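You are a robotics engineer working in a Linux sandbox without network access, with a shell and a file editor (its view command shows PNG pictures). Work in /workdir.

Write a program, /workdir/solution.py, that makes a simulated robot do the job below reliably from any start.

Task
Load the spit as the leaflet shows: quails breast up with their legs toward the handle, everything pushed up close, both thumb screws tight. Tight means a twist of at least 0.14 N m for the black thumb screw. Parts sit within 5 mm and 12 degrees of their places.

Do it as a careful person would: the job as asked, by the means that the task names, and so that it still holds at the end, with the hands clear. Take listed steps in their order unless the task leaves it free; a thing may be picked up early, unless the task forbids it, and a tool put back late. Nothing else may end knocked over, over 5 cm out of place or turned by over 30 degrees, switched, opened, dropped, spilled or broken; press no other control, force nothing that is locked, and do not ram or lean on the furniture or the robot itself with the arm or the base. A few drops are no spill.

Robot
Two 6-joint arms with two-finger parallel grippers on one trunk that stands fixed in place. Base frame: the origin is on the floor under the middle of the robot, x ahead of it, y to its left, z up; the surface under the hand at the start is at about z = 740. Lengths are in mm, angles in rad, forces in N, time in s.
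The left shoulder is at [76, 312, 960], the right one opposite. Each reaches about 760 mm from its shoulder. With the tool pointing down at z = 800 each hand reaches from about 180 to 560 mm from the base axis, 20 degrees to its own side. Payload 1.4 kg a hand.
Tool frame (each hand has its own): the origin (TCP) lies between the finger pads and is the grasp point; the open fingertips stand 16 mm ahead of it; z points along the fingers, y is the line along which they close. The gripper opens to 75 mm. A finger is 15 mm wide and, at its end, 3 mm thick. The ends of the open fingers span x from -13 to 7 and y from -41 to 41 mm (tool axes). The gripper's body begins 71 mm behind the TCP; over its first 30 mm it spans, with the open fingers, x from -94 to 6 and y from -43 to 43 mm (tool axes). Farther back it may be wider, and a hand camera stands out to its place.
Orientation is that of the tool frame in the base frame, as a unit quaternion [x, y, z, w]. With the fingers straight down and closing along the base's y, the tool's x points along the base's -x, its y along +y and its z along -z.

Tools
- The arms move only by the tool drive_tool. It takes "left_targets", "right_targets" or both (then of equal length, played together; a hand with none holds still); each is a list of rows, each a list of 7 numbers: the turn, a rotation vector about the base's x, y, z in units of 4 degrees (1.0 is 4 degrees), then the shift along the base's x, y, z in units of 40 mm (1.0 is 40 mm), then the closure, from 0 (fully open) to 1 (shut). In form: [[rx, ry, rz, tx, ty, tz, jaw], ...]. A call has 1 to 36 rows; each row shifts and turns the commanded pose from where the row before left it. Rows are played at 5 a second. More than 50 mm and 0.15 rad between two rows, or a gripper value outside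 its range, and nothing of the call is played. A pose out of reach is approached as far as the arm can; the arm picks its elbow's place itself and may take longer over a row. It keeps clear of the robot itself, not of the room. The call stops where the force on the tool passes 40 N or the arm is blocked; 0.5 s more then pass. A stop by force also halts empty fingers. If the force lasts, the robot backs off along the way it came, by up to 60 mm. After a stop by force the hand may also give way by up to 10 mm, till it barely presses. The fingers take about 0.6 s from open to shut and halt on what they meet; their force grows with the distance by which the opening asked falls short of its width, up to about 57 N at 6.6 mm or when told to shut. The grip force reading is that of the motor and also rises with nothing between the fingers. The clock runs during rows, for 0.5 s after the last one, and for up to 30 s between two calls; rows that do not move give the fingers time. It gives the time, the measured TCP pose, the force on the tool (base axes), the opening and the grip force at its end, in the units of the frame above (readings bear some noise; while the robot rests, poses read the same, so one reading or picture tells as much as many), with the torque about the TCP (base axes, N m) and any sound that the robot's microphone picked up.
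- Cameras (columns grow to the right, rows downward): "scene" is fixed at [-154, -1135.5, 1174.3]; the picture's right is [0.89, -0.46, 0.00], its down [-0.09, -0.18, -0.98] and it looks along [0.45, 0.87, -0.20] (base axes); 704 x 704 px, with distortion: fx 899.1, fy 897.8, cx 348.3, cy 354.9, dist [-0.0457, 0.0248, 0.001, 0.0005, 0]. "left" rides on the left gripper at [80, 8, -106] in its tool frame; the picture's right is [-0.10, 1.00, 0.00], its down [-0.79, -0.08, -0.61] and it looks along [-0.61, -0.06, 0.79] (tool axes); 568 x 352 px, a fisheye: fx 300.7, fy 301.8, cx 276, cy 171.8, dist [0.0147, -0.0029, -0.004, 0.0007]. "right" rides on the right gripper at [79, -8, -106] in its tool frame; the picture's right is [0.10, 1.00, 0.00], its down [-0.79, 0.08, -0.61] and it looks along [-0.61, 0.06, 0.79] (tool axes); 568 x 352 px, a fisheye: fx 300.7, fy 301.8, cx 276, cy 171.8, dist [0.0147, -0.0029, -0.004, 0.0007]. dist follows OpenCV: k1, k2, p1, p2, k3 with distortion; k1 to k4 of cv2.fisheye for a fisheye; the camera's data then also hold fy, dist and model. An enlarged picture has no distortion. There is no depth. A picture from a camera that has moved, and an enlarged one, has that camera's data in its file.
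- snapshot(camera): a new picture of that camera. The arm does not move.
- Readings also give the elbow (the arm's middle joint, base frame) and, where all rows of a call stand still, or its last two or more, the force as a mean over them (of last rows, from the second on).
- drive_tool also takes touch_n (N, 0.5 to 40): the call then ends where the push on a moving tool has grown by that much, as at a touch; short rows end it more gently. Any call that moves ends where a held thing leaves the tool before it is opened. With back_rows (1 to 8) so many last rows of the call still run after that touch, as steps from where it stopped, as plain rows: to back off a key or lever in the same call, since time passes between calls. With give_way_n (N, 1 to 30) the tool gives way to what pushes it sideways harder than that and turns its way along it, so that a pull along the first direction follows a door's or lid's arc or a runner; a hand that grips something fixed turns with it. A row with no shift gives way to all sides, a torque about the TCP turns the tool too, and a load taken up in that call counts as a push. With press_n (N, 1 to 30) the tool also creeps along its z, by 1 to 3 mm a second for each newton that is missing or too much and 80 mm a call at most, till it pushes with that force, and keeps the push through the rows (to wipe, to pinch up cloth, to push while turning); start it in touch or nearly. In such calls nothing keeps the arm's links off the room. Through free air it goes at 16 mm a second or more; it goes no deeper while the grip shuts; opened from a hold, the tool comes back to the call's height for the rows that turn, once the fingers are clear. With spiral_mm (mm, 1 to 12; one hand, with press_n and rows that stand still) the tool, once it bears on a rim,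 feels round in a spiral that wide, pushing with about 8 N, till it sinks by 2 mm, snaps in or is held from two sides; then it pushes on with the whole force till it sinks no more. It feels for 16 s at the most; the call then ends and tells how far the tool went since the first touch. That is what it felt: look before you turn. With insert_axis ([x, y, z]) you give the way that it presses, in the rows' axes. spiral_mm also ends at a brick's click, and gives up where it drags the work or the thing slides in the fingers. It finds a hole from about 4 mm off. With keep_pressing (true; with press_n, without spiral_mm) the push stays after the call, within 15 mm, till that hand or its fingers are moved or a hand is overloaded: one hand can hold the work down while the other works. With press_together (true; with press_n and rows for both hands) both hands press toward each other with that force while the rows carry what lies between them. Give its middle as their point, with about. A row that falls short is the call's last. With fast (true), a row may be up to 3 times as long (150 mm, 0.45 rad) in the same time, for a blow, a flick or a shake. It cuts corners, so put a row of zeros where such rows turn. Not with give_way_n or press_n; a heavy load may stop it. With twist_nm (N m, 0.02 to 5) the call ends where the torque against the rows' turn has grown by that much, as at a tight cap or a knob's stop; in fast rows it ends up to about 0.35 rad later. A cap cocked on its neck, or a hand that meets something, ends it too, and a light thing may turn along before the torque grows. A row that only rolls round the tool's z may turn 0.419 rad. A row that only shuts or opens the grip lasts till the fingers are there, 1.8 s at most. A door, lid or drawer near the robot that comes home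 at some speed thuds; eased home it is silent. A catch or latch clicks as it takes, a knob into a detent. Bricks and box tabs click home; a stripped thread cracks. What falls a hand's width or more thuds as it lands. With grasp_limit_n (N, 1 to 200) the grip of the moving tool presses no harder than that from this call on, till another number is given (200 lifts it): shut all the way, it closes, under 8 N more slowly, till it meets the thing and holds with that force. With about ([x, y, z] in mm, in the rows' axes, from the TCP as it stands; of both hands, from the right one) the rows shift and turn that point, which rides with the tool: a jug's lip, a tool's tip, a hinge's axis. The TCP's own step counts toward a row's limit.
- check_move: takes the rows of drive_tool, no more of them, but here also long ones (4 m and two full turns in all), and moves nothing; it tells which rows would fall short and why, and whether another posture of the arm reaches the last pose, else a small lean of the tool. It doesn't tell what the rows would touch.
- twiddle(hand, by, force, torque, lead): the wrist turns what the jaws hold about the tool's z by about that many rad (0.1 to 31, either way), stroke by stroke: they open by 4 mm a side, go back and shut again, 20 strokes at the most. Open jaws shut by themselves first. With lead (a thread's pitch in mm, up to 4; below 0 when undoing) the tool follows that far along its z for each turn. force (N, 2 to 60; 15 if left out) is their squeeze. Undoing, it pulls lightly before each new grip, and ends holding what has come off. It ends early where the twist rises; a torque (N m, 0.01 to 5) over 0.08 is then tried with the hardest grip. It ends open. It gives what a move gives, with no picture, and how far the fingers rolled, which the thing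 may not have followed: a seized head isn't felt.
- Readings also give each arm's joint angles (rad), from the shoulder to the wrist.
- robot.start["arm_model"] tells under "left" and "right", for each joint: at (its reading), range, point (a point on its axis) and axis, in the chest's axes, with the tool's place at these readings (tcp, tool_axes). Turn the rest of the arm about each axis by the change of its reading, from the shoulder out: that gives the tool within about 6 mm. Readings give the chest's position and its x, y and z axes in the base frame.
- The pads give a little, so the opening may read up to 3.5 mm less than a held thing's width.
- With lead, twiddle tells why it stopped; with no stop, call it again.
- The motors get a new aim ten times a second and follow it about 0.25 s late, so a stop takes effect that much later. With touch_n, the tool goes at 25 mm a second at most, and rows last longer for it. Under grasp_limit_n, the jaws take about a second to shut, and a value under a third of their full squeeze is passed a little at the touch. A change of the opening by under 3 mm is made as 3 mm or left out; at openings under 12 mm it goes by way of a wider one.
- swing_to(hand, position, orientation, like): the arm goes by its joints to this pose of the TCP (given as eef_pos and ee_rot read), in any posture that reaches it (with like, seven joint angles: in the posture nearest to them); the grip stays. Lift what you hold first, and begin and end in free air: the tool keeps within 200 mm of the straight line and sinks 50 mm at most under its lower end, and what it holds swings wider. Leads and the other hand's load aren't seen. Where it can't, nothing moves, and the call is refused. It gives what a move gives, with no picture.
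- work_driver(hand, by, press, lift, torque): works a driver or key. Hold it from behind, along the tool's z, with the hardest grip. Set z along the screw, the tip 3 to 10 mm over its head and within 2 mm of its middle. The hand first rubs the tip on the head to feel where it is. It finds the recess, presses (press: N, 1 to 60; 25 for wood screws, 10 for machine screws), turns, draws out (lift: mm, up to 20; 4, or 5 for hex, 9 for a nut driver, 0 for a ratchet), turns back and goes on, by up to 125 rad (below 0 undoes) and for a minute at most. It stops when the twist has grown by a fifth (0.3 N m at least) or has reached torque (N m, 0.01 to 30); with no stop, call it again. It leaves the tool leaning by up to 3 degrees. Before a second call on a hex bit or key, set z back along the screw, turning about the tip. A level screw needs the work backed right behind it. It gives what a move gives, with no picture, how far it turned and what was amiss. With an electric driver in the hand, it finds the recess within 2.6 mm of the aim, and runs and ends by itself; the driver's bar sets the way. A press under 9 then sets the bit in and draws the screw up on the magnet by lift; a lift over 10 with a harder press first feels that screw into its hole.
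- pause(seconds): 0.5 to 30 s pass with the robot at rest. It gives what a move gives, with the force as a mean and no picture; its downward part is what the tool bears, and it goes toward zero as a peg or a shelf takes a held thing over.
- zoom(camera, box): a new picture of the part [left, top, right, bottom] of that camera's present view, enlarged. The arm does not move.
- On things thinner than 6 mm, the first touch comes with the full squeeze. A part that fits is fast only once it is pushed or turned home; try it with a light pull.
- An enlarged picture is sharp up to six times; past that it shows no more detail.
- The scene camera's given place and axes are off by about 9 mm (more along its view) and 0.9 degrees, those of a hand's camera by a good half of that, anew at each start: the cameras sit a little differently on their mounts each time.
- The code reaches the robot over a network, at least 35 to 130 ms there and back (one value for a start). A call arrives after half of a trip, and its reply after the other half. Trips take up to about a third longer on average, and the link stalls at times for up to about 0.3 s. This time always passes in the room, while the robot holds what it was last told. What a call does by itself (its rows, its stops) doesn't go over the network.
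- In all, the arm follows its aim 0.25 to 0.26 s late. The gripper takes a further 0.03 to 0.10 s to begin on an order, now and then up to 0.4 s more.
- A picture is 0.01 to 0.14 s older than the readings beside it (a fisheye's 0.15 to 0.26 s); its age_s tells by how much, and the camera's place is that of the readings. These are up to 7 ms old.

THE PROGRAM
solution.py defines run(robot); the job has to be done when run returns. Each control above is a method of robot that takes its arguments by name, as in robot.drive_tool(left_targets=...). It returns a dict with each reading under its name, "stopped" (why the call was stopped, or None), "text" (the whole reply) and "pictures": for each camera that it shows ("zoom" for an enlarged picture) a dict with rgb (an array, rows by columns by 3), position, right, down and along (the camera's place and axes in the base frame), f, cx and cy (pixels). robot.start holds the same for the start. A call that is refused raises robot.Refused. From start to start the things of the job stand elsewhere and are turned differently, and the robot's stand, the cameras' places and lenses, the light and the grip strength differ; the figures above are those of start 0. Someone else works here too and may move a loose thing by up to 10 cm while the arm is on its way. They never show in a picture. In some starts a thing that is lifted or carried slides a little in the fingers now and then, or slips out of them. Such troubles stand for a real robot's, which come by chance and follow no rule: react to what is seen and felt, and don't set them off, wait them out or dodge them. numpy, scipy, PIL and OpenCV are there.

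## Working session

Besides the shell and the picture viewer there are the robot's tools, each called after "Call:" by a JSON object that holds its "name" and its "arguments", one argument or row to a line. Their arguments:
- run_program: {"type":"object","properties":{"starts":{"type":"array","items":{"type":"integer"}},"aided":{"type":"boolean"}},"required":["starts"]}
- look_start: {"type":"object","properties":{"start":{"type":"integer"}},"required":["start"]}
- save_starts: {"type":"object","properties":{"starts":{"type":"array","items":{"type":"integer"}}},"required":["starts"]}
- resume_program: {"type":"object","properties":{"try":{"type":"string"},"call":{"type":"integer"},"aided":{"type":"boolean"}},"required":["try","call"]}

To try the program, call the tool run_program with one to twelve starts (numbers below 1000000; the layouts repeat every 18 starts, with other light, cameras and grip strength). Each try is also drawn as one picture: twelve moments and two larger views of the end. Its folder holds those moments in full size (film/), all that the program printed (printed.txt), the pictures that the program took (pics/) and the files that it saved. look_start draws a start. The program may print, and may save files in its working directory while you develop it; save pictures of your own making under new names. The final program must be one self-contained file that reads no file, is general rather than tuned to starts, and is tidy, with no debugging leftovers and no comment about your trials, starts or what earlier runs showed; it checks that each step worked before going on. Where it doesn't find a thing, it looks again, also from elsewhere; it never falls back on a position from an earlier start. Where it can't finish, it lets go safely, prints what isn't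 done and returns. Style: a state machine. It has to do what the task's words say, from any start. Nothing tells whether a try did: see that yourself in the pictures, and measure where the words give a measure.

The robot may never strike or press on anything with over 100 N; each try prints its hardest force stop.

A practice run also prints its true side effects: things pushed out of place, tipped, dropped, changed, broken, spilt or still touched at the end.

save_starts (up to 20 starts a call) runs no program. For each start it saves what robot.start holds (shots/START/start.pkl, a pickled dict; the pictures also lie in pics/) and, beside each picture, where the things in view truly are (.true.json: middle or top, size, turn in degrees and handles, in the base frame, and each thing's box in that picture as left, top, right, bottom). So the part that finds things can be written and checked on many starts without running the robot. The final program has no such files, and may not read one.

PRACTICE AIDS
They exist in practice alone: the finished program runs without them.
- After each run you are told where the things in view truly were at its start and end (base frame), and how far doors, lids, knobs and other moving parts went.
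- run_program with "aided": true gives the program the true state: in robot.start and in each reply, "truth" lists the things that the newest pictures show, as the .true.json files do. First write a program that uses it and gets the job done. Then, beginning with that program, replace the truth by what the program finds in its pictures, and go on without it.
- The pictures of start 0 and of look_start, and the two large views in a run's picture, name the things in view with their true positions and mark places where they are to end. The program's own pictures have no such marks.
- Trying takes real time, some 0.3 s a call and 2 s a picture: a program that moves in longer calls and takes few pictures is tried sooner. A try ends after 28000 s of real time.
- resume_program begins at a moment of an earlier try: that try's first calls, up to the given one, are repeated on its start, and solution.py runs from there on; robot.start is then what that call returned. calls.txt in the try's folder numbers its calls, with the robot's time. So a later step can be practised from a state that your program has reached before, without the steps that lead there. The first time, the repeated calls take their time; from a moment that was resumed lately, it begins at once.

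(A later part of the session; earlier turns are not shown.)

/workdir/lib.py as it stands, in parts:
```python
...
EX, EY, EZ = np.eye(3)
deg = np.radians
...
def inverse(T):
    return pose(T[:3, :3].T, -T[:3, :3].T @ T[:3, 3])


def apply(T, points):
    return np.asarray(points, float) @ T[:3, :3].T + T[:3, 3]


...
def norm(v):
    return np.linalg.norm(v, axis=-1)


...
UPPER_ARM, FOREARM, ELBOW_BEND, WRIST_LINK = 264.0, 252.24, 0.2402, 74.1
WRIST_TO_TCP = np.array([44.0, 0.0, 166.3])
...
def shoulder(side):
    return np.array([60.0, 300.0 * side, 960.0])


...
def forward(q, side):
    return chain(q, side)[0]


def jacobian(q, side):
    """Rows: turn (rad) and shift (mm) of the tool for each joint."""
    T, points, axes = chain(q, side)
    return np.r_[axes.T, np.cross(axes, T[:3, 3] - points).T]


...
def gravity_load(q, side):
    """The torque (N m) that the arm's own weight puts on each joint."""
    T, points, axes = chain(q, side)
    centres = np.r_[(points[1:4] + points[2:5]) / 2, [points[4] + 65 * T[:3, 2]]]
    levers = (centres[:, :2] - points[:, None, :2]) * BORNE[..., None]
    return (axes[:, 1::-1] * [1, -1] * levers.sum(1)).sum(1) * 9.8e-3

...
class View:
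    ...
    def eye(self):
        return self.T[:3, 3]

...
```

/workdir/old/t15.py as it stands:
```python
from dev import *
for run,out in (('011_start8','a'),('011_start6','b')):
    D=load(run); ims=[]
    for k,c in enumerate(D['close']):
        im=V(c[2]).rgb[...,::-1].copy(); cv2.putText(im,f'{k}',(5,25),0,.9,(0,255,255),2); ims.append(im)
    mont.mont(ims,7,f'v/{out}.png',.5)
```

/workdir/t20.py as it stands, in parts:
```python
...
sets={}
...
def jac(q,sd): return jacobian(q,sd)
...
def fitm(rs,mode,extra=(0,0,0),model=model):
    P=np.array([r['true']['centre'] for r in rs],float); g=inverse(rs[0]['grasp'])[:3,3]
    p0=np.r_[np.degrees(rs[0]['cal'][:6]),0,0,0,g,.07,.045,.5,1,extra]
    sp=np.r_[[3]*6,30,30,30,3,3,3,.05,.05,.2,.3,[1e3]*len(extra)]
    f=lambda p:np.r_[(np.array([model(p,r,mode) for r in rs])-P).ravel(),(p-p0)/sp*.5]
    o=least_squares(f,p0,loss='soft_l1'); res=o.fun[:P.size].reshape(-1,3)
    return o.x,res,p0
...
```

```bash
cd /workdir && cat > t21.py <<'EOF'
from t20 import *
np.set_printoptions(precision=1,suppress=True,linewidth=220,formatter={'float_kind':lambda x:'%5.1f'%x})
rs=sets[5,-1]
P=np.array([r['true']['centre'] for r in rs],float); mine=np.array([r['P'][:3,3] for r in rs]); e=mine-P
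o=np.argsort([r['motors'][2] for r in rs])
for i in o[::2]:
    r=rs[i]; print('%3d'%i,' '.join('%5.2f'%x for x in r['motors']),'pitch %.2f'%r['motors'][1:4].sum(),P[i],e[i],'yaw %.1f'%((np.degrees(np.arctan2(r['P'][1,0],r['P'][0,0]))-r['true']['yaw']+180)%360-180))
for key in((5,1),(14,1)):
  rs=sets[key]; x,res,p0=fitm(rs,'shift',()); print(key)
  for i in range(0,len(rs),4): print(i,forward(rs[i]['motors'],1)[:3,:3].T@res[i],rs[i]['width'],end=' ; ')
EOF
python3 t21.py
```

```text
  5 -0.76  1.41  0.34  0.34  2.09  1.34 pitch 2.09 [576.0 -856.0 894.0] [ -1.2   0.2   9.3] yaw 0.6
 50  0.06  1.03  0.62  1.39  1.47  1.52 pitch 3.03 [586.0 -195.0 887.0] [  7.9   0.8   7.2] yaw -0.1
 77 -0.45  0.89  0.66  1.43  1.67  0.82 pitch 2.98 [509.0 -499.0 928.0] [  9.1   1.8   7.2] yaw 0.3
 93 -0.55  1.16  0.69  0.87  1.38  1.43 pitch 2.72 [626.0 -553.0 838.0] [ 10.6   3.5   7.1] yaw 1.6
 23 -0.36  1.02  0.71  1.32  1.54 -0.45 pitch 3.05 [513.0 -483.0 856.0] [  9.8   0.7   5.9] yaw 0.0
 45 -0.41  0.97  0.77  1.18  1.74 -1.40 pitch 2.92 [528.0 -589.0 884.0] [ 10.5   1.3   6.8] yaw 0.2
 68 -0.61  1.00  0.78  0.80  1.82  0.72 pitch 2.58 [549.0 -665.0 879.0] [ 10.3   2.2   4.9] yaw 0.8
 54 -0.56  1.07  0.78  1.04  2.22 -0.60 pitch 2.90 [432.0 -690.0 863.0] [ 10.5   2.2   5.8] yaw -1.2
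  0  0.46  0.91  0.82  0.96  1.51 -0.89 pitch 2.69 [581.0 -61.0 903.0] [ 10.5   3.7   5.3] yaw -0.1
 76 -0.46  0.81  0.83  1.33  1.67  0.81 pitch 2.98 [498.0 -497.0 923.0] [ 12.7   2.1   6.0] yaw 0.5
 94 -0.61  1.03  0.84  0.70  1.80 -1.25 pitch 2.56 [521.0 -729.0 878.0] [ 12.1   3.7   5.0] yaw -1.0
 58 -0.45  0.96  0.85  0.98  0.89 -1.04 pitch 2.79 [592.0 -471.0 880.0] [ 13.4   1.9   4.3] yaw 0.5
 36 -0.33  1.22  0.89 -0.04  2.06 -1.01 pitch 2.07 [668.0 -636.0 861.0] [ 10.0   2.4   5.2] yaw -1.4
 13  0.44  1.25  0.94 -0.31  1.10  1.14 pitch 1.88 [633.0 112.0 876.0] [ 10.2   3.6   3.2] yaw 1.9
 31 -0.58  0.86  0.98  0.54  1.23 -0.13 pitch 2.38 [596.0 -593.0 928.0] [ 17.0   4.4   2.8] yaw 0.5
104  0.27  0.73  1.01  1.01  1.42  0.88 pitch 2.75 [540.0 -94.0 941.0] [ 13.2   5.1   3.9] yaw 0.8
 40 -0.23  0.81  1.03  0.52  2.01 -0.05 pitch 2.36 [623.0 -516.0 941.0] [ 14.4   4.1   4.0] yaw -1.0
 99 -0.81  0.85  1.05  0.93  1.09 -0.63 pitch 2.83 [448.0 -640.0 869.0] [ 21.5   5.2   2.4] yaw 0.3
 32 -0.58  0.81  1.06  0.51  1.23 -0.13 pitch 2.38 [585.0 -590.0 931.0] [ 19.9   6.6   1.9] yaw 1.3
 46 -0.55  0.96  1.10  0.02  2.03 -0.70 pitch 2.08 [555.0 -743.0 925.0] [ 18.1   6.3   1.4] yaw -1.5
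 47 -0.55  0.94  1.18 -0.05  2.04 -0.70 pitch 2.07 [548.0 -739.0 915.0] [ 20.4   6.1   1.2] yaw -1.6
 66 -0.71  0.73  1.21  1.10  1.66  0.19 pitch 3.04 [374.0 -596.0 866.0] [ 22.2   4.2   2.5] yaw 0.7
 78  0.31  0.67  1.35  0.91  1.49 -1.72 pitch 2.92 [539.0 -178.0 874.0] [ 17.9   6.0   1.1] yaw -0.1
  7 -0.29  0.67  1.37  1.10  1.42  1.13 pitch 3.14 [471.0 -359.0 866.0] [ 20.2   6.6   2.0] yaw 0.9
  8 -0.26  0.64  1.39  1.09  1.44  1.13 pitch 3.12 [472.0 -348.0 869.0] [ 19.7   5.8   1.5] yaw 0.4
 71 -0.40  0.62  1.50  0.35  1.75  0.99 pitch 2.48 [566.0 -518.0 891.0] [ 20.5   7.1   1.4] yaw 2.1
 88 -0.41  0.53  1.55  0.39  2.15 -0.20 pitch 2.46 [470.0 -602.0 932.0] [ 21.1   5.9   1.8] yaw -0.3
 89 -0.38  0.53  1.56  0.38  2.17 -0.18 pitch 2.47 [472.0 -595.0 929.0] [ 20.6   6.7   1.0] yaw -0.8
 37 -0.09  0.77  1.62 -0.37  1.30  0.16 pitch 2.02 [668.0 -301.0 879.0] [ 17.0   7.4   0.9] yaw 2.4
 98 -0.51  0.73  1.64 -0.05  2.09 -0.92 pitch 2.32 [468.0 -681.0 870.0] [ 21.0   6.4   1.2] yaw -0.6
 19  0.05  0.32  1.75  1.05  0.99 -1.79 pitch 3.12 [421.0 -219.0 900.0] [ 18.6   5.0   2.1] yaw 0.3
 82 -0.41  0.42  1.85  0.68  1.39  0.75 pitch 2.95 [422.0 -393.0 847.0] [ 19.4   6.1   2.7] yaw 1.5
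 74  0.19  0.22  1.85  1.00  1.74  1.76 pitch 3.07 [400.0 -213.0 899.0] [ 18.5   6.1   3.3] yaw 0.8
 73  0.21  0.17  1.89  1.01  1.74  1.79 pitch 3.07 [389.0 -209.0 904.0] [ 17.8   5.8   1.8] yaw 0.6
106 -0.42  0.50  1.90 -0.02  1.02  0.32 pitch 2.39 [529.0 -405.0 873.0] [ 18.4   6.5   1.9] yaw 2.3
 52  0.03  0.05  1.92  1.16  1.80  1.74 pitch 3.13 [355.0 -281.0 927.0] [ 18.6   4.6   2.1] yaw 0.6
 87  0.18  0.10  1.94  1.00  1.18 -1.35 pitch 3.04 [360.0 -217.0 912.0] [ 17.7   4.2   2.0] yaw 0.2
  1  0.23  0.46  1.99 -0.18  1.39 -1.48 pitch 2.26 [578.0 -185.0 898.0] [ 16.6   5.5   0.4] yaw -0.9
  2  0.25  0.43  2.00 -0.18  1.38 -1.47 pitch 2.25 [575.0 -179.0 906.0] [ 15.3   6.3   0.7] yaw -0.9
 39  0.22  0.40  2.04 -0.45  1.83  0.93 pitch 1.99 [589.0 -187.0 944.0] [ 15.7   6.5   0.3] yaw 2.4
101 -0.32  0.25  2.05  0.01  0.82  0.20 pitch 2.31 [496.0 -312.0 944.0] [ 17.1   6.0   1.6] yaw 2.8
 69 -0.13  0.13  2.08  0.23  1.37  1.03 pitch 2.44 [485.0 -282.0 939.0] [ 17.5   5.9   1.2] yaw 2.0
 44 -0.74  0.34  2.09  0.02  1.27  1.48 pitch 2.45 [454.0 -548.0 898.0] [ 20.3   7.0   2.2] yaw 2.1
 10 -0.40  0.53  2.12 -0.62  1.84  0.77 pitch 2.03 [539.0 -531.0 878.0] [ 19.0   7.0   1.2] yaw 2.7
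 51  0.13  0.19  2.14  0.17  1.40 -0.24 pitch 2.50 [457.0 -228.0 876.0] [ 16.2   6.0   1.9] yaw 0.5
 43 -0.75  0.31  2.14 -0.02  1.26  1.47 pitch 2.43 [447.0 -543.0 900.0] [ 19.7   6.2   2.0] yaw 1.6
  6 -0.68  0.65  2.15 -0.74  2.32  1.78 pitch 2.06 [409.0 -708.0 874.0] [ 20.9   6.4   2.2] yaw 1.8
 33  0.33  0.52  2.17 -0.75  0.92  1.71 pitch 1.94 [460.0  -3.0 949.0] [ 14.4   4.7   1.8] yaw 2.2
 91 -0.09  0.18  2.21  0.88  2.04  0.53 pitch 3.26 [263.0 -379.0 839.0] [ 19.1   4.1   1.6] yaw 0.2
 30  0.04  0.67  2.23 -0.82  1.38 -1.46 pitch 2.08 [575.0 -291.0 834.0] [ 17.2   5.7   2.0] yaw -1.2
 34  0.30  0.02  2.24  0.72  0.85 -1.41 pitch 2.98 [304.0 -127.0 881.0] [ 17.1   2.7   1.7] yaw 0.8
 25 -0.56  0.04  2.26  0.74  1.87  1.43 pitch 3.04 [286.0 -464.0 851.0] [ 21.0   5.0   2.0] yaw 0.4
 60  0.28  0.33  2.27  0.03  2.14 -0.89 pitch 2.63 [435.0 -320.0 844.0] [ 17.2   5.2   2.1] yaw -0.7
 26 -0.54  0.05  2.29  0.70  1.87  1.45 pitch 3.05 [286.0 -458.0 839.0] [ 20.2   5.4   2.1] yaw 0.3
110 -0.22 -0.02  2.37  0.49  2.30  1.71 pitch 2.84 [341.0 -455.0 876.0] [ 20.8   4.8   3.2] yaw 1.1
 28 -0.82 -0.23  2.48  0.60  0.97  0.59 pitch 2.85 [287.0 -381.0 907.0] [ 19.3   3.7   2.3] yaw 1.8
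(5, 1)
0 [ 12.4  -1.7   1.2] 23.7 ; 4 [  4.2   3.6   5.1] 23.7 ; 8 [ -2.9   2.6   0.4] 23.7 ; 12 [ -0.1  -0.9   1.6] 23.7 ; 16 [  0.7   1.6   3.3] 23.7 ; 20 [  0.2  -0.3  -1.8] 23.7 ; 24 [ -1.0   0.6   1.2] 23.7 ; 28 [  0.4  -1.2   5.2] 23.7 ; 32 [  0.4   1.7  -3.7] 23.4 ; 36 [ -2.4  -4.4  -5.4] 23.4 ; 40 [ -1.9  -1.6  -4.7] 23.4 ; 44 [ -3.4  -1.9  -3.8] 23.4 ; 48 [ -1.8  -2.4  -1.6] 23.4 ; 52 [ -1.3  -0.9  -2.8] 23.4 ; 56 [  2.6   3.0  -2.9] 23.4 ; (14, 1)
0 [  4.1   2.5   0.2] 23.7 ; 4 [  3.4   1.7   4.4] 23.7 ; 8 [ -0.3  -0.5   2.0] 23.7 ; 12 [  5.3   0.6   4.8] 23.7 ; 16 [ -1.3  -0.2  -0.3] 23.7 ; 20 [  5.7  -4.6   1.2] 23.7 ; 24 [  3.2  -2.0   6.4] 23.7 ; 28 [ -0.9  -2.2   2.0] 23.7 ; 32 [  2.0   6.0  -0.1] 23.7 ; 36 [  4.4   0.8  -2.7] 23.7 ; 40 [  4.8   4.1   1.2] 23.7 ; 44 [ -0.2   1.2  -3.7] 23.7 ; 48 [ -3.9  -2.0   0.9] 23.7 ; 52 [  1.3   1.4  -4.7] 23.7 ; 56 [  0.5   0.6  -1.1] 23.7 ; 60 [ -0.5  -1.5   2.2] 23.7 ; 64 [ -4.4  -4.5  -2.3] 23.7 ; 68 [ -1.8  -2.1  -3.1] 23.7 ; 72 [ -0.9   4.4  -3.8] 23.7 ; 76 [-10.6  -3.0  -6.7] 23.7 ; 80 [ -5.1  -1.2  -6.6] 23.7 ; 84 [ -7.4  -0.3 -10.5] 23.7 ; 
```

```bash
cd /workdir && cat > t22.py <<'EOF'
from t20 import *
def model2(p,r,mode):
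    sd=r['side']; q0=r['motors']; off=deg(p[:6]); c=p[6:9]; cap=p[16]
    J=jac(q0,sd)
    if 'pos' in mode: dq=np.linalg.pinv(J[3:])@c
    elif 'arm3' in mode: dq=np.r_[np.linalg.solve(J[3:,:3],c),0,0,0]
    else:
        W=np.r_[[1000]*3,1,1,1]; J=J*W[:,None]; dq=J.T@np.linalg.solve(J@J.T+(p[17]**2 if 'damp' in mode else 0)*np.eye(6),np.r_[0,0,0,c])
    size=np.abs(dq).max() if 'inf' in mode else norm(dq)
    k=min(1,cap/max(size,1e-9))
    q=q0+off+r['play']*p[15]
    if 'clip' in mode: q=q+np.clip(dq,-cap,cap)
    elif 'cart' not in mode: q=q+k*dq
    q=q+deg(np.r_[0,p[12],p[13],p[14],p[14],0])*gravity_load(q,sd)
    return apply(forward(q,sd),p[9:12])+(k*c if 'cart' in mode else 0)+(p[18:21] if 'base' in mode else 0)
if __name__=='__main__':
  rs=sets[5,-1]
  for mode in('inf','two','inf cart','clip','inf pos','inf arm3','two arm3','inf damp','inf base','inf cart base'):
    x,res,p0=fitm(rs,mode,(.12,10,0,0,0),model2); print('%-14s'%mode,'rms',res.std(0),'off',x[:6],'c',x[6:9],'dg',x[9:12]-p0[9:12],x[12:])
EOF
python3 t22.py
```

```text
Still running in the background as job /tmp/bash_jobs.1000/7886b715ffd0 (pid 10588).
```

```bash
cd /workdir && cat /tmp/bash_jobs.1000/7886b715ffd0/stdout; kill -- -$(cat /tmp/bash_jobs.1000/7886b715ffd0/pid)
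```

```text
(no output)
```

```bash
cd /workdir && cat > t22.py <<'EOF'
from t20 import *
def vfk(Q,sd):
    out=np.c_[np.cos(Q[:,0]),-sd*np.sin(Q[:,0]),0*Q[:,0]]; ac=np.c_[-out[:,1],out[:,0],0*Q[:,0]]
    link=lambda a:out*np.sin(a)[:,None]+EZ*np.cos(a)[:,None]
    pitch=Q[:,1:4].sum(1); p=shoulder(sd)+20*out+UPPER_ARM*link(Q[:,1])+FOREARM*link(Q[:,1]+Q[:,2]-ELBOW_BEND)+WRIST_LINK*link(pitch)
    sw=link(pitch-np.pi/2); R=np.stack([-sw,ac,link(pitch)],2)
    R=Rotation.from_rotvec(sw*sd*(Q[:,4:5]-np.pi/2)).as_matrix()@R@Rotation.from_rotvec(-sd*Q[:,5:6]*EZ).as_matrix()
    return R,p+R@WRIST_TO_TCP
def fit2(rs,mode,cap=.12):
    sd=rs[0]['side']; Q=np.array([r['motors'] for r in rs]); play=np.array([r['play'] for r in rs]); P=np.array([r['true']['centre'] for r in rs],float)
    J=np.array([jacobian(q,sd) for q in Q]); Gl=np.array([gravity_load(q+rs[0]['cal'][:6],sd) for q in Q]); g=inverse(rs[0]['grasp'])[:3,3]
    if 'pos' in mode: M=np.linalg.pinv(J[:,3:])
    elif 'arm3' in mode: M=np.concatenate([np.linalg.inv(J[:,3:,:3]),np.zeros((len(Q),3,3))],1)
    else: M=np.linalg.inv(J)[:,:,3:]
    def m(p):
        c=p[6:9]; dq=M@c; size=np.abs(dq).max(1) if 'inf' in mode else norm(dq); k=np.minimum(1,p[16]/np.maximum(size,1e-9))[:,None]
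        q=Q+deg(p[:6])+play*p[15]+deg(np.r_[0,p[12],p[13],p[14],p[14],0])*Gl
        if 'clip' in mode: q=q+np.clip(dq,-p[16],p[16])
        elif 'cart' not in mode: q=q+k*dq
        R,X=vfk(q,sd); return X+R@p[9:12]+(k*c if 'cart' in mode else 0)+(p[17:20] if 'base' in mode else 0)
    p0=np.r_[np.degrees(rs[0]['cal'][:6]),-20,-3,5,g,.07,.045,.5,1,cap,0,0,0]; sp=np.r_[[2]*6,30,30,30,3,3,3,.03,.03,.2,.3,1,10,10,10]
    o=least_squares(lambda p:np.r_[(m(p)-P).ravel(),(p-p0)/sp*.5],p0,loss='soft_l1',max_nfev=40,x_scale=sp)
    return o.x,m(o.x)-P,p0,Q
if __name__=='__main__':
  rs=sets[5,-1]
  for mode in('inf','two','inf cart','clip','inf pos','inf arm3','two arm3','inf base','inf cart base'):
    x,res,p0,Q=fit2(rs,mode); print('%-14s'%mode,'rms',res.std(0),'off',x[:6],'c',x[6:9],'dg',x[9:12]-p0[9:12],x[12:],flush=True)
EOF
timeout 100 python3 t22.py
```

```text
inf            rms [1.09 1.35 1.09] off [ 0.04 -0.76  0.02 -5.62 -0.92 -0.34] c [-22.14  -2.29   3.75] dg [ 0.11 -0.32  0.73] [0.1  0.03 0.21 0.87 0.14 0.   0.   0.  ]
two            rms [1.07 1.36 1.07] off [ 0.04 -0.69  0.02 -5.66 -0.92 -0.34] c [-22.16  -2.34   4.15] dg [ 0.12 -0.33  0.82] [0.09 0.03 0.23 0.87 0.17 0.   0.   0.  ]
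inf cart       rms [1.13 1.47 1.15] off [ 0.06 -0.54 -0.07 -5.67 -0.78 -0.32] c [-22.1   -2.01   3.79] dg [ 0.07 -0.28  0.56] [0.08 0.07 0.13 0.87 0.15 0.   0.   0.  ]
clip           rms [2.98 3.59 3.06] off [-0.01 -1.86  3.17 -7.67 -0.82 -0.51] c [-11.67  -1.89  15.27] dg [-0.71 -0.79  2.03] [0.15 0.07 0.39 0.52 0.07 0.   0.   0.  ]
inf pos        rms [3.68 2.13 1.3 ] off [ 0.02 -2.1   1.77 -6.32 -0.92 -0.42] c [-18.09  -1.88   1.94] dg [-0.82 -0.55 -0.79] [ 0.17 -0.1   0.05  0.96  0.12  0.    0.    0.  ]
inf arm3       rms [2.56 1.54 1.41] off [ 0.14 -2.18  0.45 -5.9  -1.06 -0.38] c [-22.55  -3.44  -0.84] dg [-0.17 -0.43 -0.79] [0.17 0.06 0.13 0.88 0.08 0.   0.   0.  ]
two arm3       rms [3.   1.61 1.47] off [ 0.12 -2.66  0.47 -5.82 -0.96 -0.41] c [-21.74  -2.9   -2.79] dg [-0.44 -0.52 -0.98] [0.19 0.07 0.12 0.88 0.09 0.   0.   0.  ]
inf base       rms [1.34 1.01 0.78] off [-0.06 -1.53 -0.29 -4.96 -0.93 -0.29] c [-24.18  -3.99   7.28] dg [ 0.08 -0.2  -0.08] [ 0.13  0.01  0.1   0.86  0.14  1.96  2.37 -8.68]
inf cart base  rms [1.34 1.08 0.76] off [-0.04 -1.51 -0.33 -5.   -0.8  -0.28] c [-21.78  -3.59   7.37] dg [ 0.04 -0.18 -0.24] [  0.11   0.04   0.1    0.86   0.12  -0.58   2.34 -10.18]
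```

```bash
cd /workdir && cat > t23.py <<'EOF'
from t22 import *
import lib
def fit3(rs,mode,cap=.14,show=0):
    sd=rs[0]['side']; Q=np.array([r['motors'] for r in rs]); play=np.array([r['play'] for r in rs]); P=np.array([r['true']['centre'] for r in rs],float)
    Gl=np.array([gravity_load(q+rs[0]['cal'][:6],sd) for q in Q]); g=inverse(rs[0]['grasp'])[:3,3]
    def Jv(Q):
        R0,X0=vfk(Q,sd); J=np.zeros((len(Q),6,6))
        for j in range(6):
            R,X=vfk(Q+1e-5*np.eye(6)[j],sd); S=R@R0.transpose(0,2,1); J[:,:3,j]=np.c_[S[:,2,1],S[:,0,2],S[:,1,0]]/1e-5; J[:,3:,j]=(X-X0)/1e-5
        return J
    def solve(J,c,p):
        if 'damp' in mode:
            J=J*np.r_[[1000]*3,1,1,1][:,None]; return (J.transpose(0,2,1)@np.linalg.solve(J@J.transpose(0,2,1)+p[20]**2*np.eye(6),np.tile(np.r_[0,0,0,c],(len(J),1))[...,None]))[...,0]
        return np.linalg.inv(J)[:,:,3:]@c
    def capped(dq,p):
        size=np.abs(dq).max(1) if 'inf' in mode else norm(dq); return dq*np.minimum(1,p[16]/np.maximum(size,1e-9))[:,None]
    def m(p):
        c=p[6:9]; rest=deg(p[:6])+play*p[15]+deg(np.r_[0,p[12],p[13],p[14],p[14],0])*Gl
        at=Q+rest if 'off' in mode else Q
        dq=capped(solve(Jv(at),c,p),p)
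        for it in range(4 if 'impl' in mode or 'mid' in mode else 0): dq=capped(solve(Jv(at+dq*(.5 if 'mid' in mode else 1)),c,p),p)
        R,X=vfk(Q+rest+dq,sd); return X+R@p[9:12]+(p[17:20] if 'base' in mode else 0)
    p0=np.r_[np.degrees(rs[0]['cal'][:6]),-20,-3,5,g,.07,.045,.5,1,cap,0,0,0,20]; sp=np.r_[[2]*6,30,30,30,3,3,3,.03,.03,.2,.3,1,10,10,10,50]
    o=least_squares(lambda p:np.r_[(m(p)-P).ravel(),(p-p0)/sp*.5],p0,loss='soft_l1',max_nfev=15,x_scale=sp)
    return o.x,m(o.x)-P,p0,Q
if __name__=='__main__':
  rs=sets[5,-1]
  for mode in('inf','inf off','inf mid','inf impl','two impl','inf mid off','inf impl off','inf damp','two damp'):
    x,res,p0,Q=fit3(rs,mode); print('%-14s'%mode,'rms',res.std(0),'off',x[:6],'c',x[6:9],'dg',x[9:12]-p0[9:12],x[12:],flush=True)
  x,res,p0,Q=fit3(rs,'inf')
  for i in np.argsort(Q[:,0])[::3]: print(Q[i],rs[i]['true']['centre'],res[i])
EOF
timeout 120 python3 t23.py
```

```text
inf            rms [1.09 1.35 1.09] off [ 0.04 -0.76  0.02 -5.62 -0.92 -0.34] c [-22.14  -2.29   3.75] dg [ 0.11 -0.32  0.73] [ 0.1   0.03  0.21  0.87  0.14  0.    0.    0.   20.  ]
inf off        rms [1.11 1.31 1.11] off [ 0.1  -0.37 -0.31 -5.58 -0.79 -1.31] c [-23.31  -2.53   3.91] dg [0.03 0.44 0.72] [ 0.08  0.04  0.22  0.85  0.15  0.    0.    0.   20.  ]
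inf mid        rms [1.2  1.48 1.18] off [ 0.01 -1.    0.3  -5.71 -0.95 -0.31] c [-21.    -2.04   3.58] dg [ 0.17 -0.25  0.57] [ 0.1   0.05  0.13  0.88  0.13  0.    0.    0.   20.  ]
inf impl       rms [1.32 1.58 1.29] off [-0.02 -1.17  0.56 -5.8  -0.96 -0.29] c [-19.8   -1.74   3.66] dg [ 0.18 -0.19  0.49] [ 0.11  0.07  0.09  0.88  0.11  0.    0.    0.   20.  ]
two impl       rms [1.27 1.58 1.35] off [-0.01 -1.38  0.55 -5.76 -0.94 -0.32] c [-19.99  -1.7    2.67] dg [ 0.18 -0.26  0.34] [ 0.12  0.06  0.07  0.89  0.15  0.    0.    0.   20.  ]
inf mid off    rms [1.17 1.49 1.19] off [ 0.07 -0.6  -0.07 -5.65 -0.75 -1.48] c [-22.21  -1.91   3.43] dg [0.08 0.7  0.46] [ 0.08  0.06  0.11  0.88  0.14  0.    0.    0.   20.  ]
inf impl off   rms [1.31 1.61 1.27] off [ 0.03 -0.76  0.2  -5.78 -0.8  -0.18] c [-20.93  -1.66   3.67] dg [ 0.12 -0.3   0.4 ] [ 0.08  0.09  0.07  0.89  0.12  0.    0.    0.   20.  ]
inf damp       rms [1.1  1.41 1.07] off [ 0.04 -0.41 -0.08 -5.78 -0.9  -0.33] c [-22.43  -2.18   5.32] dg [ 0.11 -0.3   1.38] [ 0.07  0.04  0.46  0.94  0.14 -0.    0.    0.    0.43]
two damp       rms [1.07 1.41 1.08] off [ 0.04 -0.43 -0.09 -5.78 -0.91 -0.34] c [-22.48  -2.19   5.18] dg [ 0.12 -0.32  1.31] [ 0.07  0.04  0.45  0.94  0.17 -0.    0.    0.   -1.14]
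[-0.84  1.11  0.7   0.89  1.45  1.16] [509.0, -711.0, 849.0] [-0.79 -1.82  0.83]
[-0.81  0.85  1.05  0.93  1.09 -0.63] [448.0, -640.0, 869.0] [ 1.81 -0.11 -0.94]
[-0.76  1.41  0.34  0.34  2.09  1.34] [576.0, -856.0, 894.0] [-2.99 -3.42  2.71]
[-0.74  0.34  2.09  0.02  1.27  1.48] [454.0, -548.0, 898.0] [1.65 1.12 0.01]
[-0.68  0.65  2.15 -0.74  2.32  1.78] [409.0, -708.0, 874.0] [1.4  0.97 1.5 ]
[-0.64  0.98  1.55 -0.52  2.12 -1.63] [456.0, -781.0, 871.0] [ 0.59  1.32 -1.26]
[-0.61  1.    0.78  0.8   1.82  0.72] [549.0, -665.0, 879.0] [-2.28 -2.89 -0.12]
[-0.58  0.81  1.06  0.51  1.23 -0.13] [585.0, -590.0, 931.0] [ 1.01  1.22 -1.97]
[-0.56  1.07  0.78  1.04  2.22 -0.6 ] [432.0, -690.0, 863.0] [-0.78 -2.15  1.93]
[-0.55  1.16  0.69  0.87  1.38  1.43] [626.0, -553.0, 838.0] [1.21 0.05 0.65]
[-0.54  0.05  2.29  0.7   1.87  1.45] [286.0, -458.0, 839.0] [ 0.07 -0.39  0.73]
[-0.46  0.81  0.83  1.33  1.67  0.81] [498.0, -497.0, 923.0] [-0.78 -2.25  1.16]
[-0.45  0.92  0.89  0.98  0.89 -1.03] [587.0, -468.0, 891.0] [-0.1  -0.42 -1.79]
[-0.43  0.55  2.02 -0.29  1.   -1.53] [559.0, -476.0, 870.0] [ 0.22  0.4  -1.1 ]
[-0.41  0.57  1.61  1.13  1.57  1.46] [401.0, -404.0, 839.0] [-1.06  0.57 -0.25]
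[-0.41  0.42  1.85  0.68  1.39  0.75] [422.0, -393.0, 847.0] [ 0.04  1.01 -0.12]
[-0.39  0.5   2.17 -0.65  1.85  0.77] [531.0, -523.0, 881.0] [ 0.79  1.7  -1.3 ]
[-0.37  0.95  1.    0.59  1.86 -0.96] [588.0, -600.0, 875.0] [-0.21 -1.76  0.2 ]
[-0.35  0.2   2.08  1.03  1.38  1.53] [330.0, -318.0, 868.0] [-1.03  0.57  0.14]
[-0.33  1.22  0.89 -0.04  2.06 -1.01] [668.0, -636.0, 861.0] [-0.7  -2.17  0.68]
[-0.29  0.67  1.37  1.1   1.42  1.13] [471.0, -359.0, 866.0] [-0.12  1.64 -1.24]
[-0.26  0.64  1.39  1.09  1.44  1.13] [472.0, -348.0, 869.0] [-0.64  0.95 -1.72]
[-0.22  0.77  1.11  0.5   2.03 -0.04] [610.0, -512.0, 941.0] [ 1.03  0.26 -1.96]
[-0.16  0.88  1.02  1.1   2.04 -1.14] [523.0, -500.0, 889.0] [ 0.67 -1.66  0.72]
[-0.09  0.18  2.21  0.88  2.04  0.53] [263.0, -379.0, 839.0] [-0.66 -1.29  0.37]
[-0.06  0.22  2.2   0.88  2.04  0.56] [264.0, -371.0, 830.0] [-1.38 -0.5   1.42]
[ 0.03  0.46  1.92  0.31  2.12 -0.14] [465.0, -390.0, 843.0] [-1.03 -0.37 -0.85]
[ 0.04  0.22  2.24 -0.34  0.96 -0.37] [502.0, -191.0, 927.0] [-1.32  0.76 -0.15]
[ 0.06  0.28  1.78  1.06  0.99 -1.79] [412.0, -219.0, 905.0] [-0.48  0.77 -0.01]
[0.08 1.03 0.57 1.42 1.48 1.55] [587.0, -183.0, 898.0] [ 1.44 -2.73  2.81]
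[ 0.13  0.19  2.14  0.17  1.4  -0.24] [457.0, -228.0, 876.0] [-0.95  0.93  0.48]
[0.21 0.17 1.89 1.01 1.74 1.79] [389.0, -209.0, 904.0] [-0.91  0.77  0.19]
[ 0.23  0.46  1.99 -0.18  1.39 -1.48] [578.0, -185.0, 898.0] [-0.68  1.07 -0.51]
[ 0.28 -0.    2.26  0.74  0.85 -1.45] [300.0, -136.0, 881.0] [-0.5  -0.09  1.46]
[ 0.3   0.02  2.24  0.72  0.85 -1.41] [304.0, -127.0, 881.0] [-0.89 -0.64  1.47]
[ 0.34  0.74  1.36  0.18  1.13 -1.67] [642.0, -53.0, 939.0] [-0.72  1.78 -0.52]
[0.37 0.97 0.64 1.34 0.95 0.19] [472.0, -12.0, 934.0] [ 2.34 -2.52  2.48]
[ 0.46  0.91  0.82  0.96  1.51 -0.89] [581.0, -61.0, 903.0] [ 1.66 -0.74  1.8 ]
```

```bash
cd /workdir && cat t15.py t17.py | head -70; ls surveys | tr '\n' ' '
```

```text
from layouts import *
import lib
print(gravity_load(np.array([.3,.8,.9,1.,1.2,.3]),1).round(2).tolist(),gravity_load(np.array([.3,0,1.9,1.,1.2,.3]),-1).round(2).tolist())
k=np.r_[[57.3]*9,[1]*3,[57.3]*3,[1]*4]; A_=[]
for s in map(int,sys.argv[1:]):
    D=load_state(f'surveys/{s}.pkl'); shots=D['shots']; arms=list(dict.fromkeys(x[0] for x in shots))
    for a in arms: a.set_calibration(np.zeros(19))
    for a,m,p,v in shots: v.T=a.tool_at(a.joints_for(m,p))@a.mount
    t0=time.time(); gap,n=calibrate(arms,shots)
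    print(s,n.sum(),'gap',gap[:,:3].std(0)*573,gap[:,3:].std(0)*10,'%.0fs'%(time.time()-t0))
    for i,g in enumerate(gap):
        if norm(g[3:])>.9 or norm(g[:3])>deg(.25): print('  ',i,shots[i][0].name,n[i],g[:3]*57.3,g[3:],np.round(shots[i][1],2).tolist())
    for a in arms: print('   ',np.round((a.calibration*k),2).tolist())
# link offsets: which go with the joint offsets?
from layouts import *
import lib,inspect
NAMES=['rad','acr','L1','L2','L3','P3','L4','P4']
use=np.array([float(n in os.environ.get('U',' '.join(NAMES)).split()) for n in NAMES])
CALIBRATION_SPREAD=np.r_[lib.CALIBRATION_SPREAD,20*np.maximum(use,1e-3)]
CALIBRATION_SPREAD[15:17]=float(os.environ.get('B',20))
def tool_at(self,q):
    T,p,ax=chain(q,self.side); e=self.calibration[19:]; out=unit(p[1]-p[0]); l3=unit(p[4]-p[3]); sw=ax[4]*self.side; z=T[:3,2]
    return self.base@shifted(T,e@np.array([out,ax[1],unit(p[2]-p[1]),unit(p[3]-p[2]),l3,sw,z*0,np.cross(z,sw)]))
Arm.tool_at=tool_at
src=inspect.getsource(lib.calibrate).replace("        points -= (point_inverse","        global COV; COV=np.linalg.inv(block_diag(cam_matrix, np.diag(prior)) + tie.T @ (tie_weight[:, None] * tie))[cams*6:,cams*6:]\n        points -= (point_inverse").replace("np.repeat([0.06, 0.02, 0.008, 0.003, 0.0015], 4)","[.008]*2+[.003]*3+[.0015]*3").replace("feature_tracks(views)","TR")
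exec(src)
k=np.r_[[57.3]*9,[1]*3,[57.3]*3,[1]*4,[1]*8]; sel=np.r_[0:6,9:12,15:27]
if __name__=='__main__':
  for s in map(int,sys.argv[1:]):
    D=load_state(f'surveys/{s}.pkl'); shots=D['shots']; arms=list(dict.fromkeys(x[0] for x in shots))
    TR=pickle.load(open(f'surveys/tracks{s}.pkl','rb'))
    for a in arms: a.calibration=np.r_[a.calibration,np.zeros(8)]
    gap,n=calibrate(arms,shots); sd=np.sqrt(np.diag(COV))
    print(s,'gap',gap[:,:3].std(0)*573,gap[:,3:].std(0)*10,n.sum())
    for i,a in enumerate(arms): v=(a.calibration*k); print('   ',v[:6],v[9:12],v[15:19],v[19:])
  v=sd[:27]*k; print('sd ',v[:6],v[9:12],v[15:19],v[19:],NAMES)
0.pkl 1.pkl 10.pkl 11.pkl 12.pkl 13.pkl 14.pkl 15.pkl 16.pkl 17.pkl 2.pkl 3.pkl 4.pkl 5.pkl 6.pkl 7.pkl 8.pkl 9.pkl furniture.pkl job0.pkl job1.pkl job10.pkl job11.pkl job12.pkl job13.pkl job14.pkl job15.pkl job16.pkl job17.pkl job2.pkl job3.pkl job4.pkl job5.pkl job6.pkl job7.pkl job8.pkl job9.pkl seen.pkl tracks0.pkl tracks11.pkl tracks12.pkl tracks13.pkl tracks14.pkl tracks2.pkl tracks3.pkl tracks5.pkl tracks7.pkl tracks8.pkl 
```

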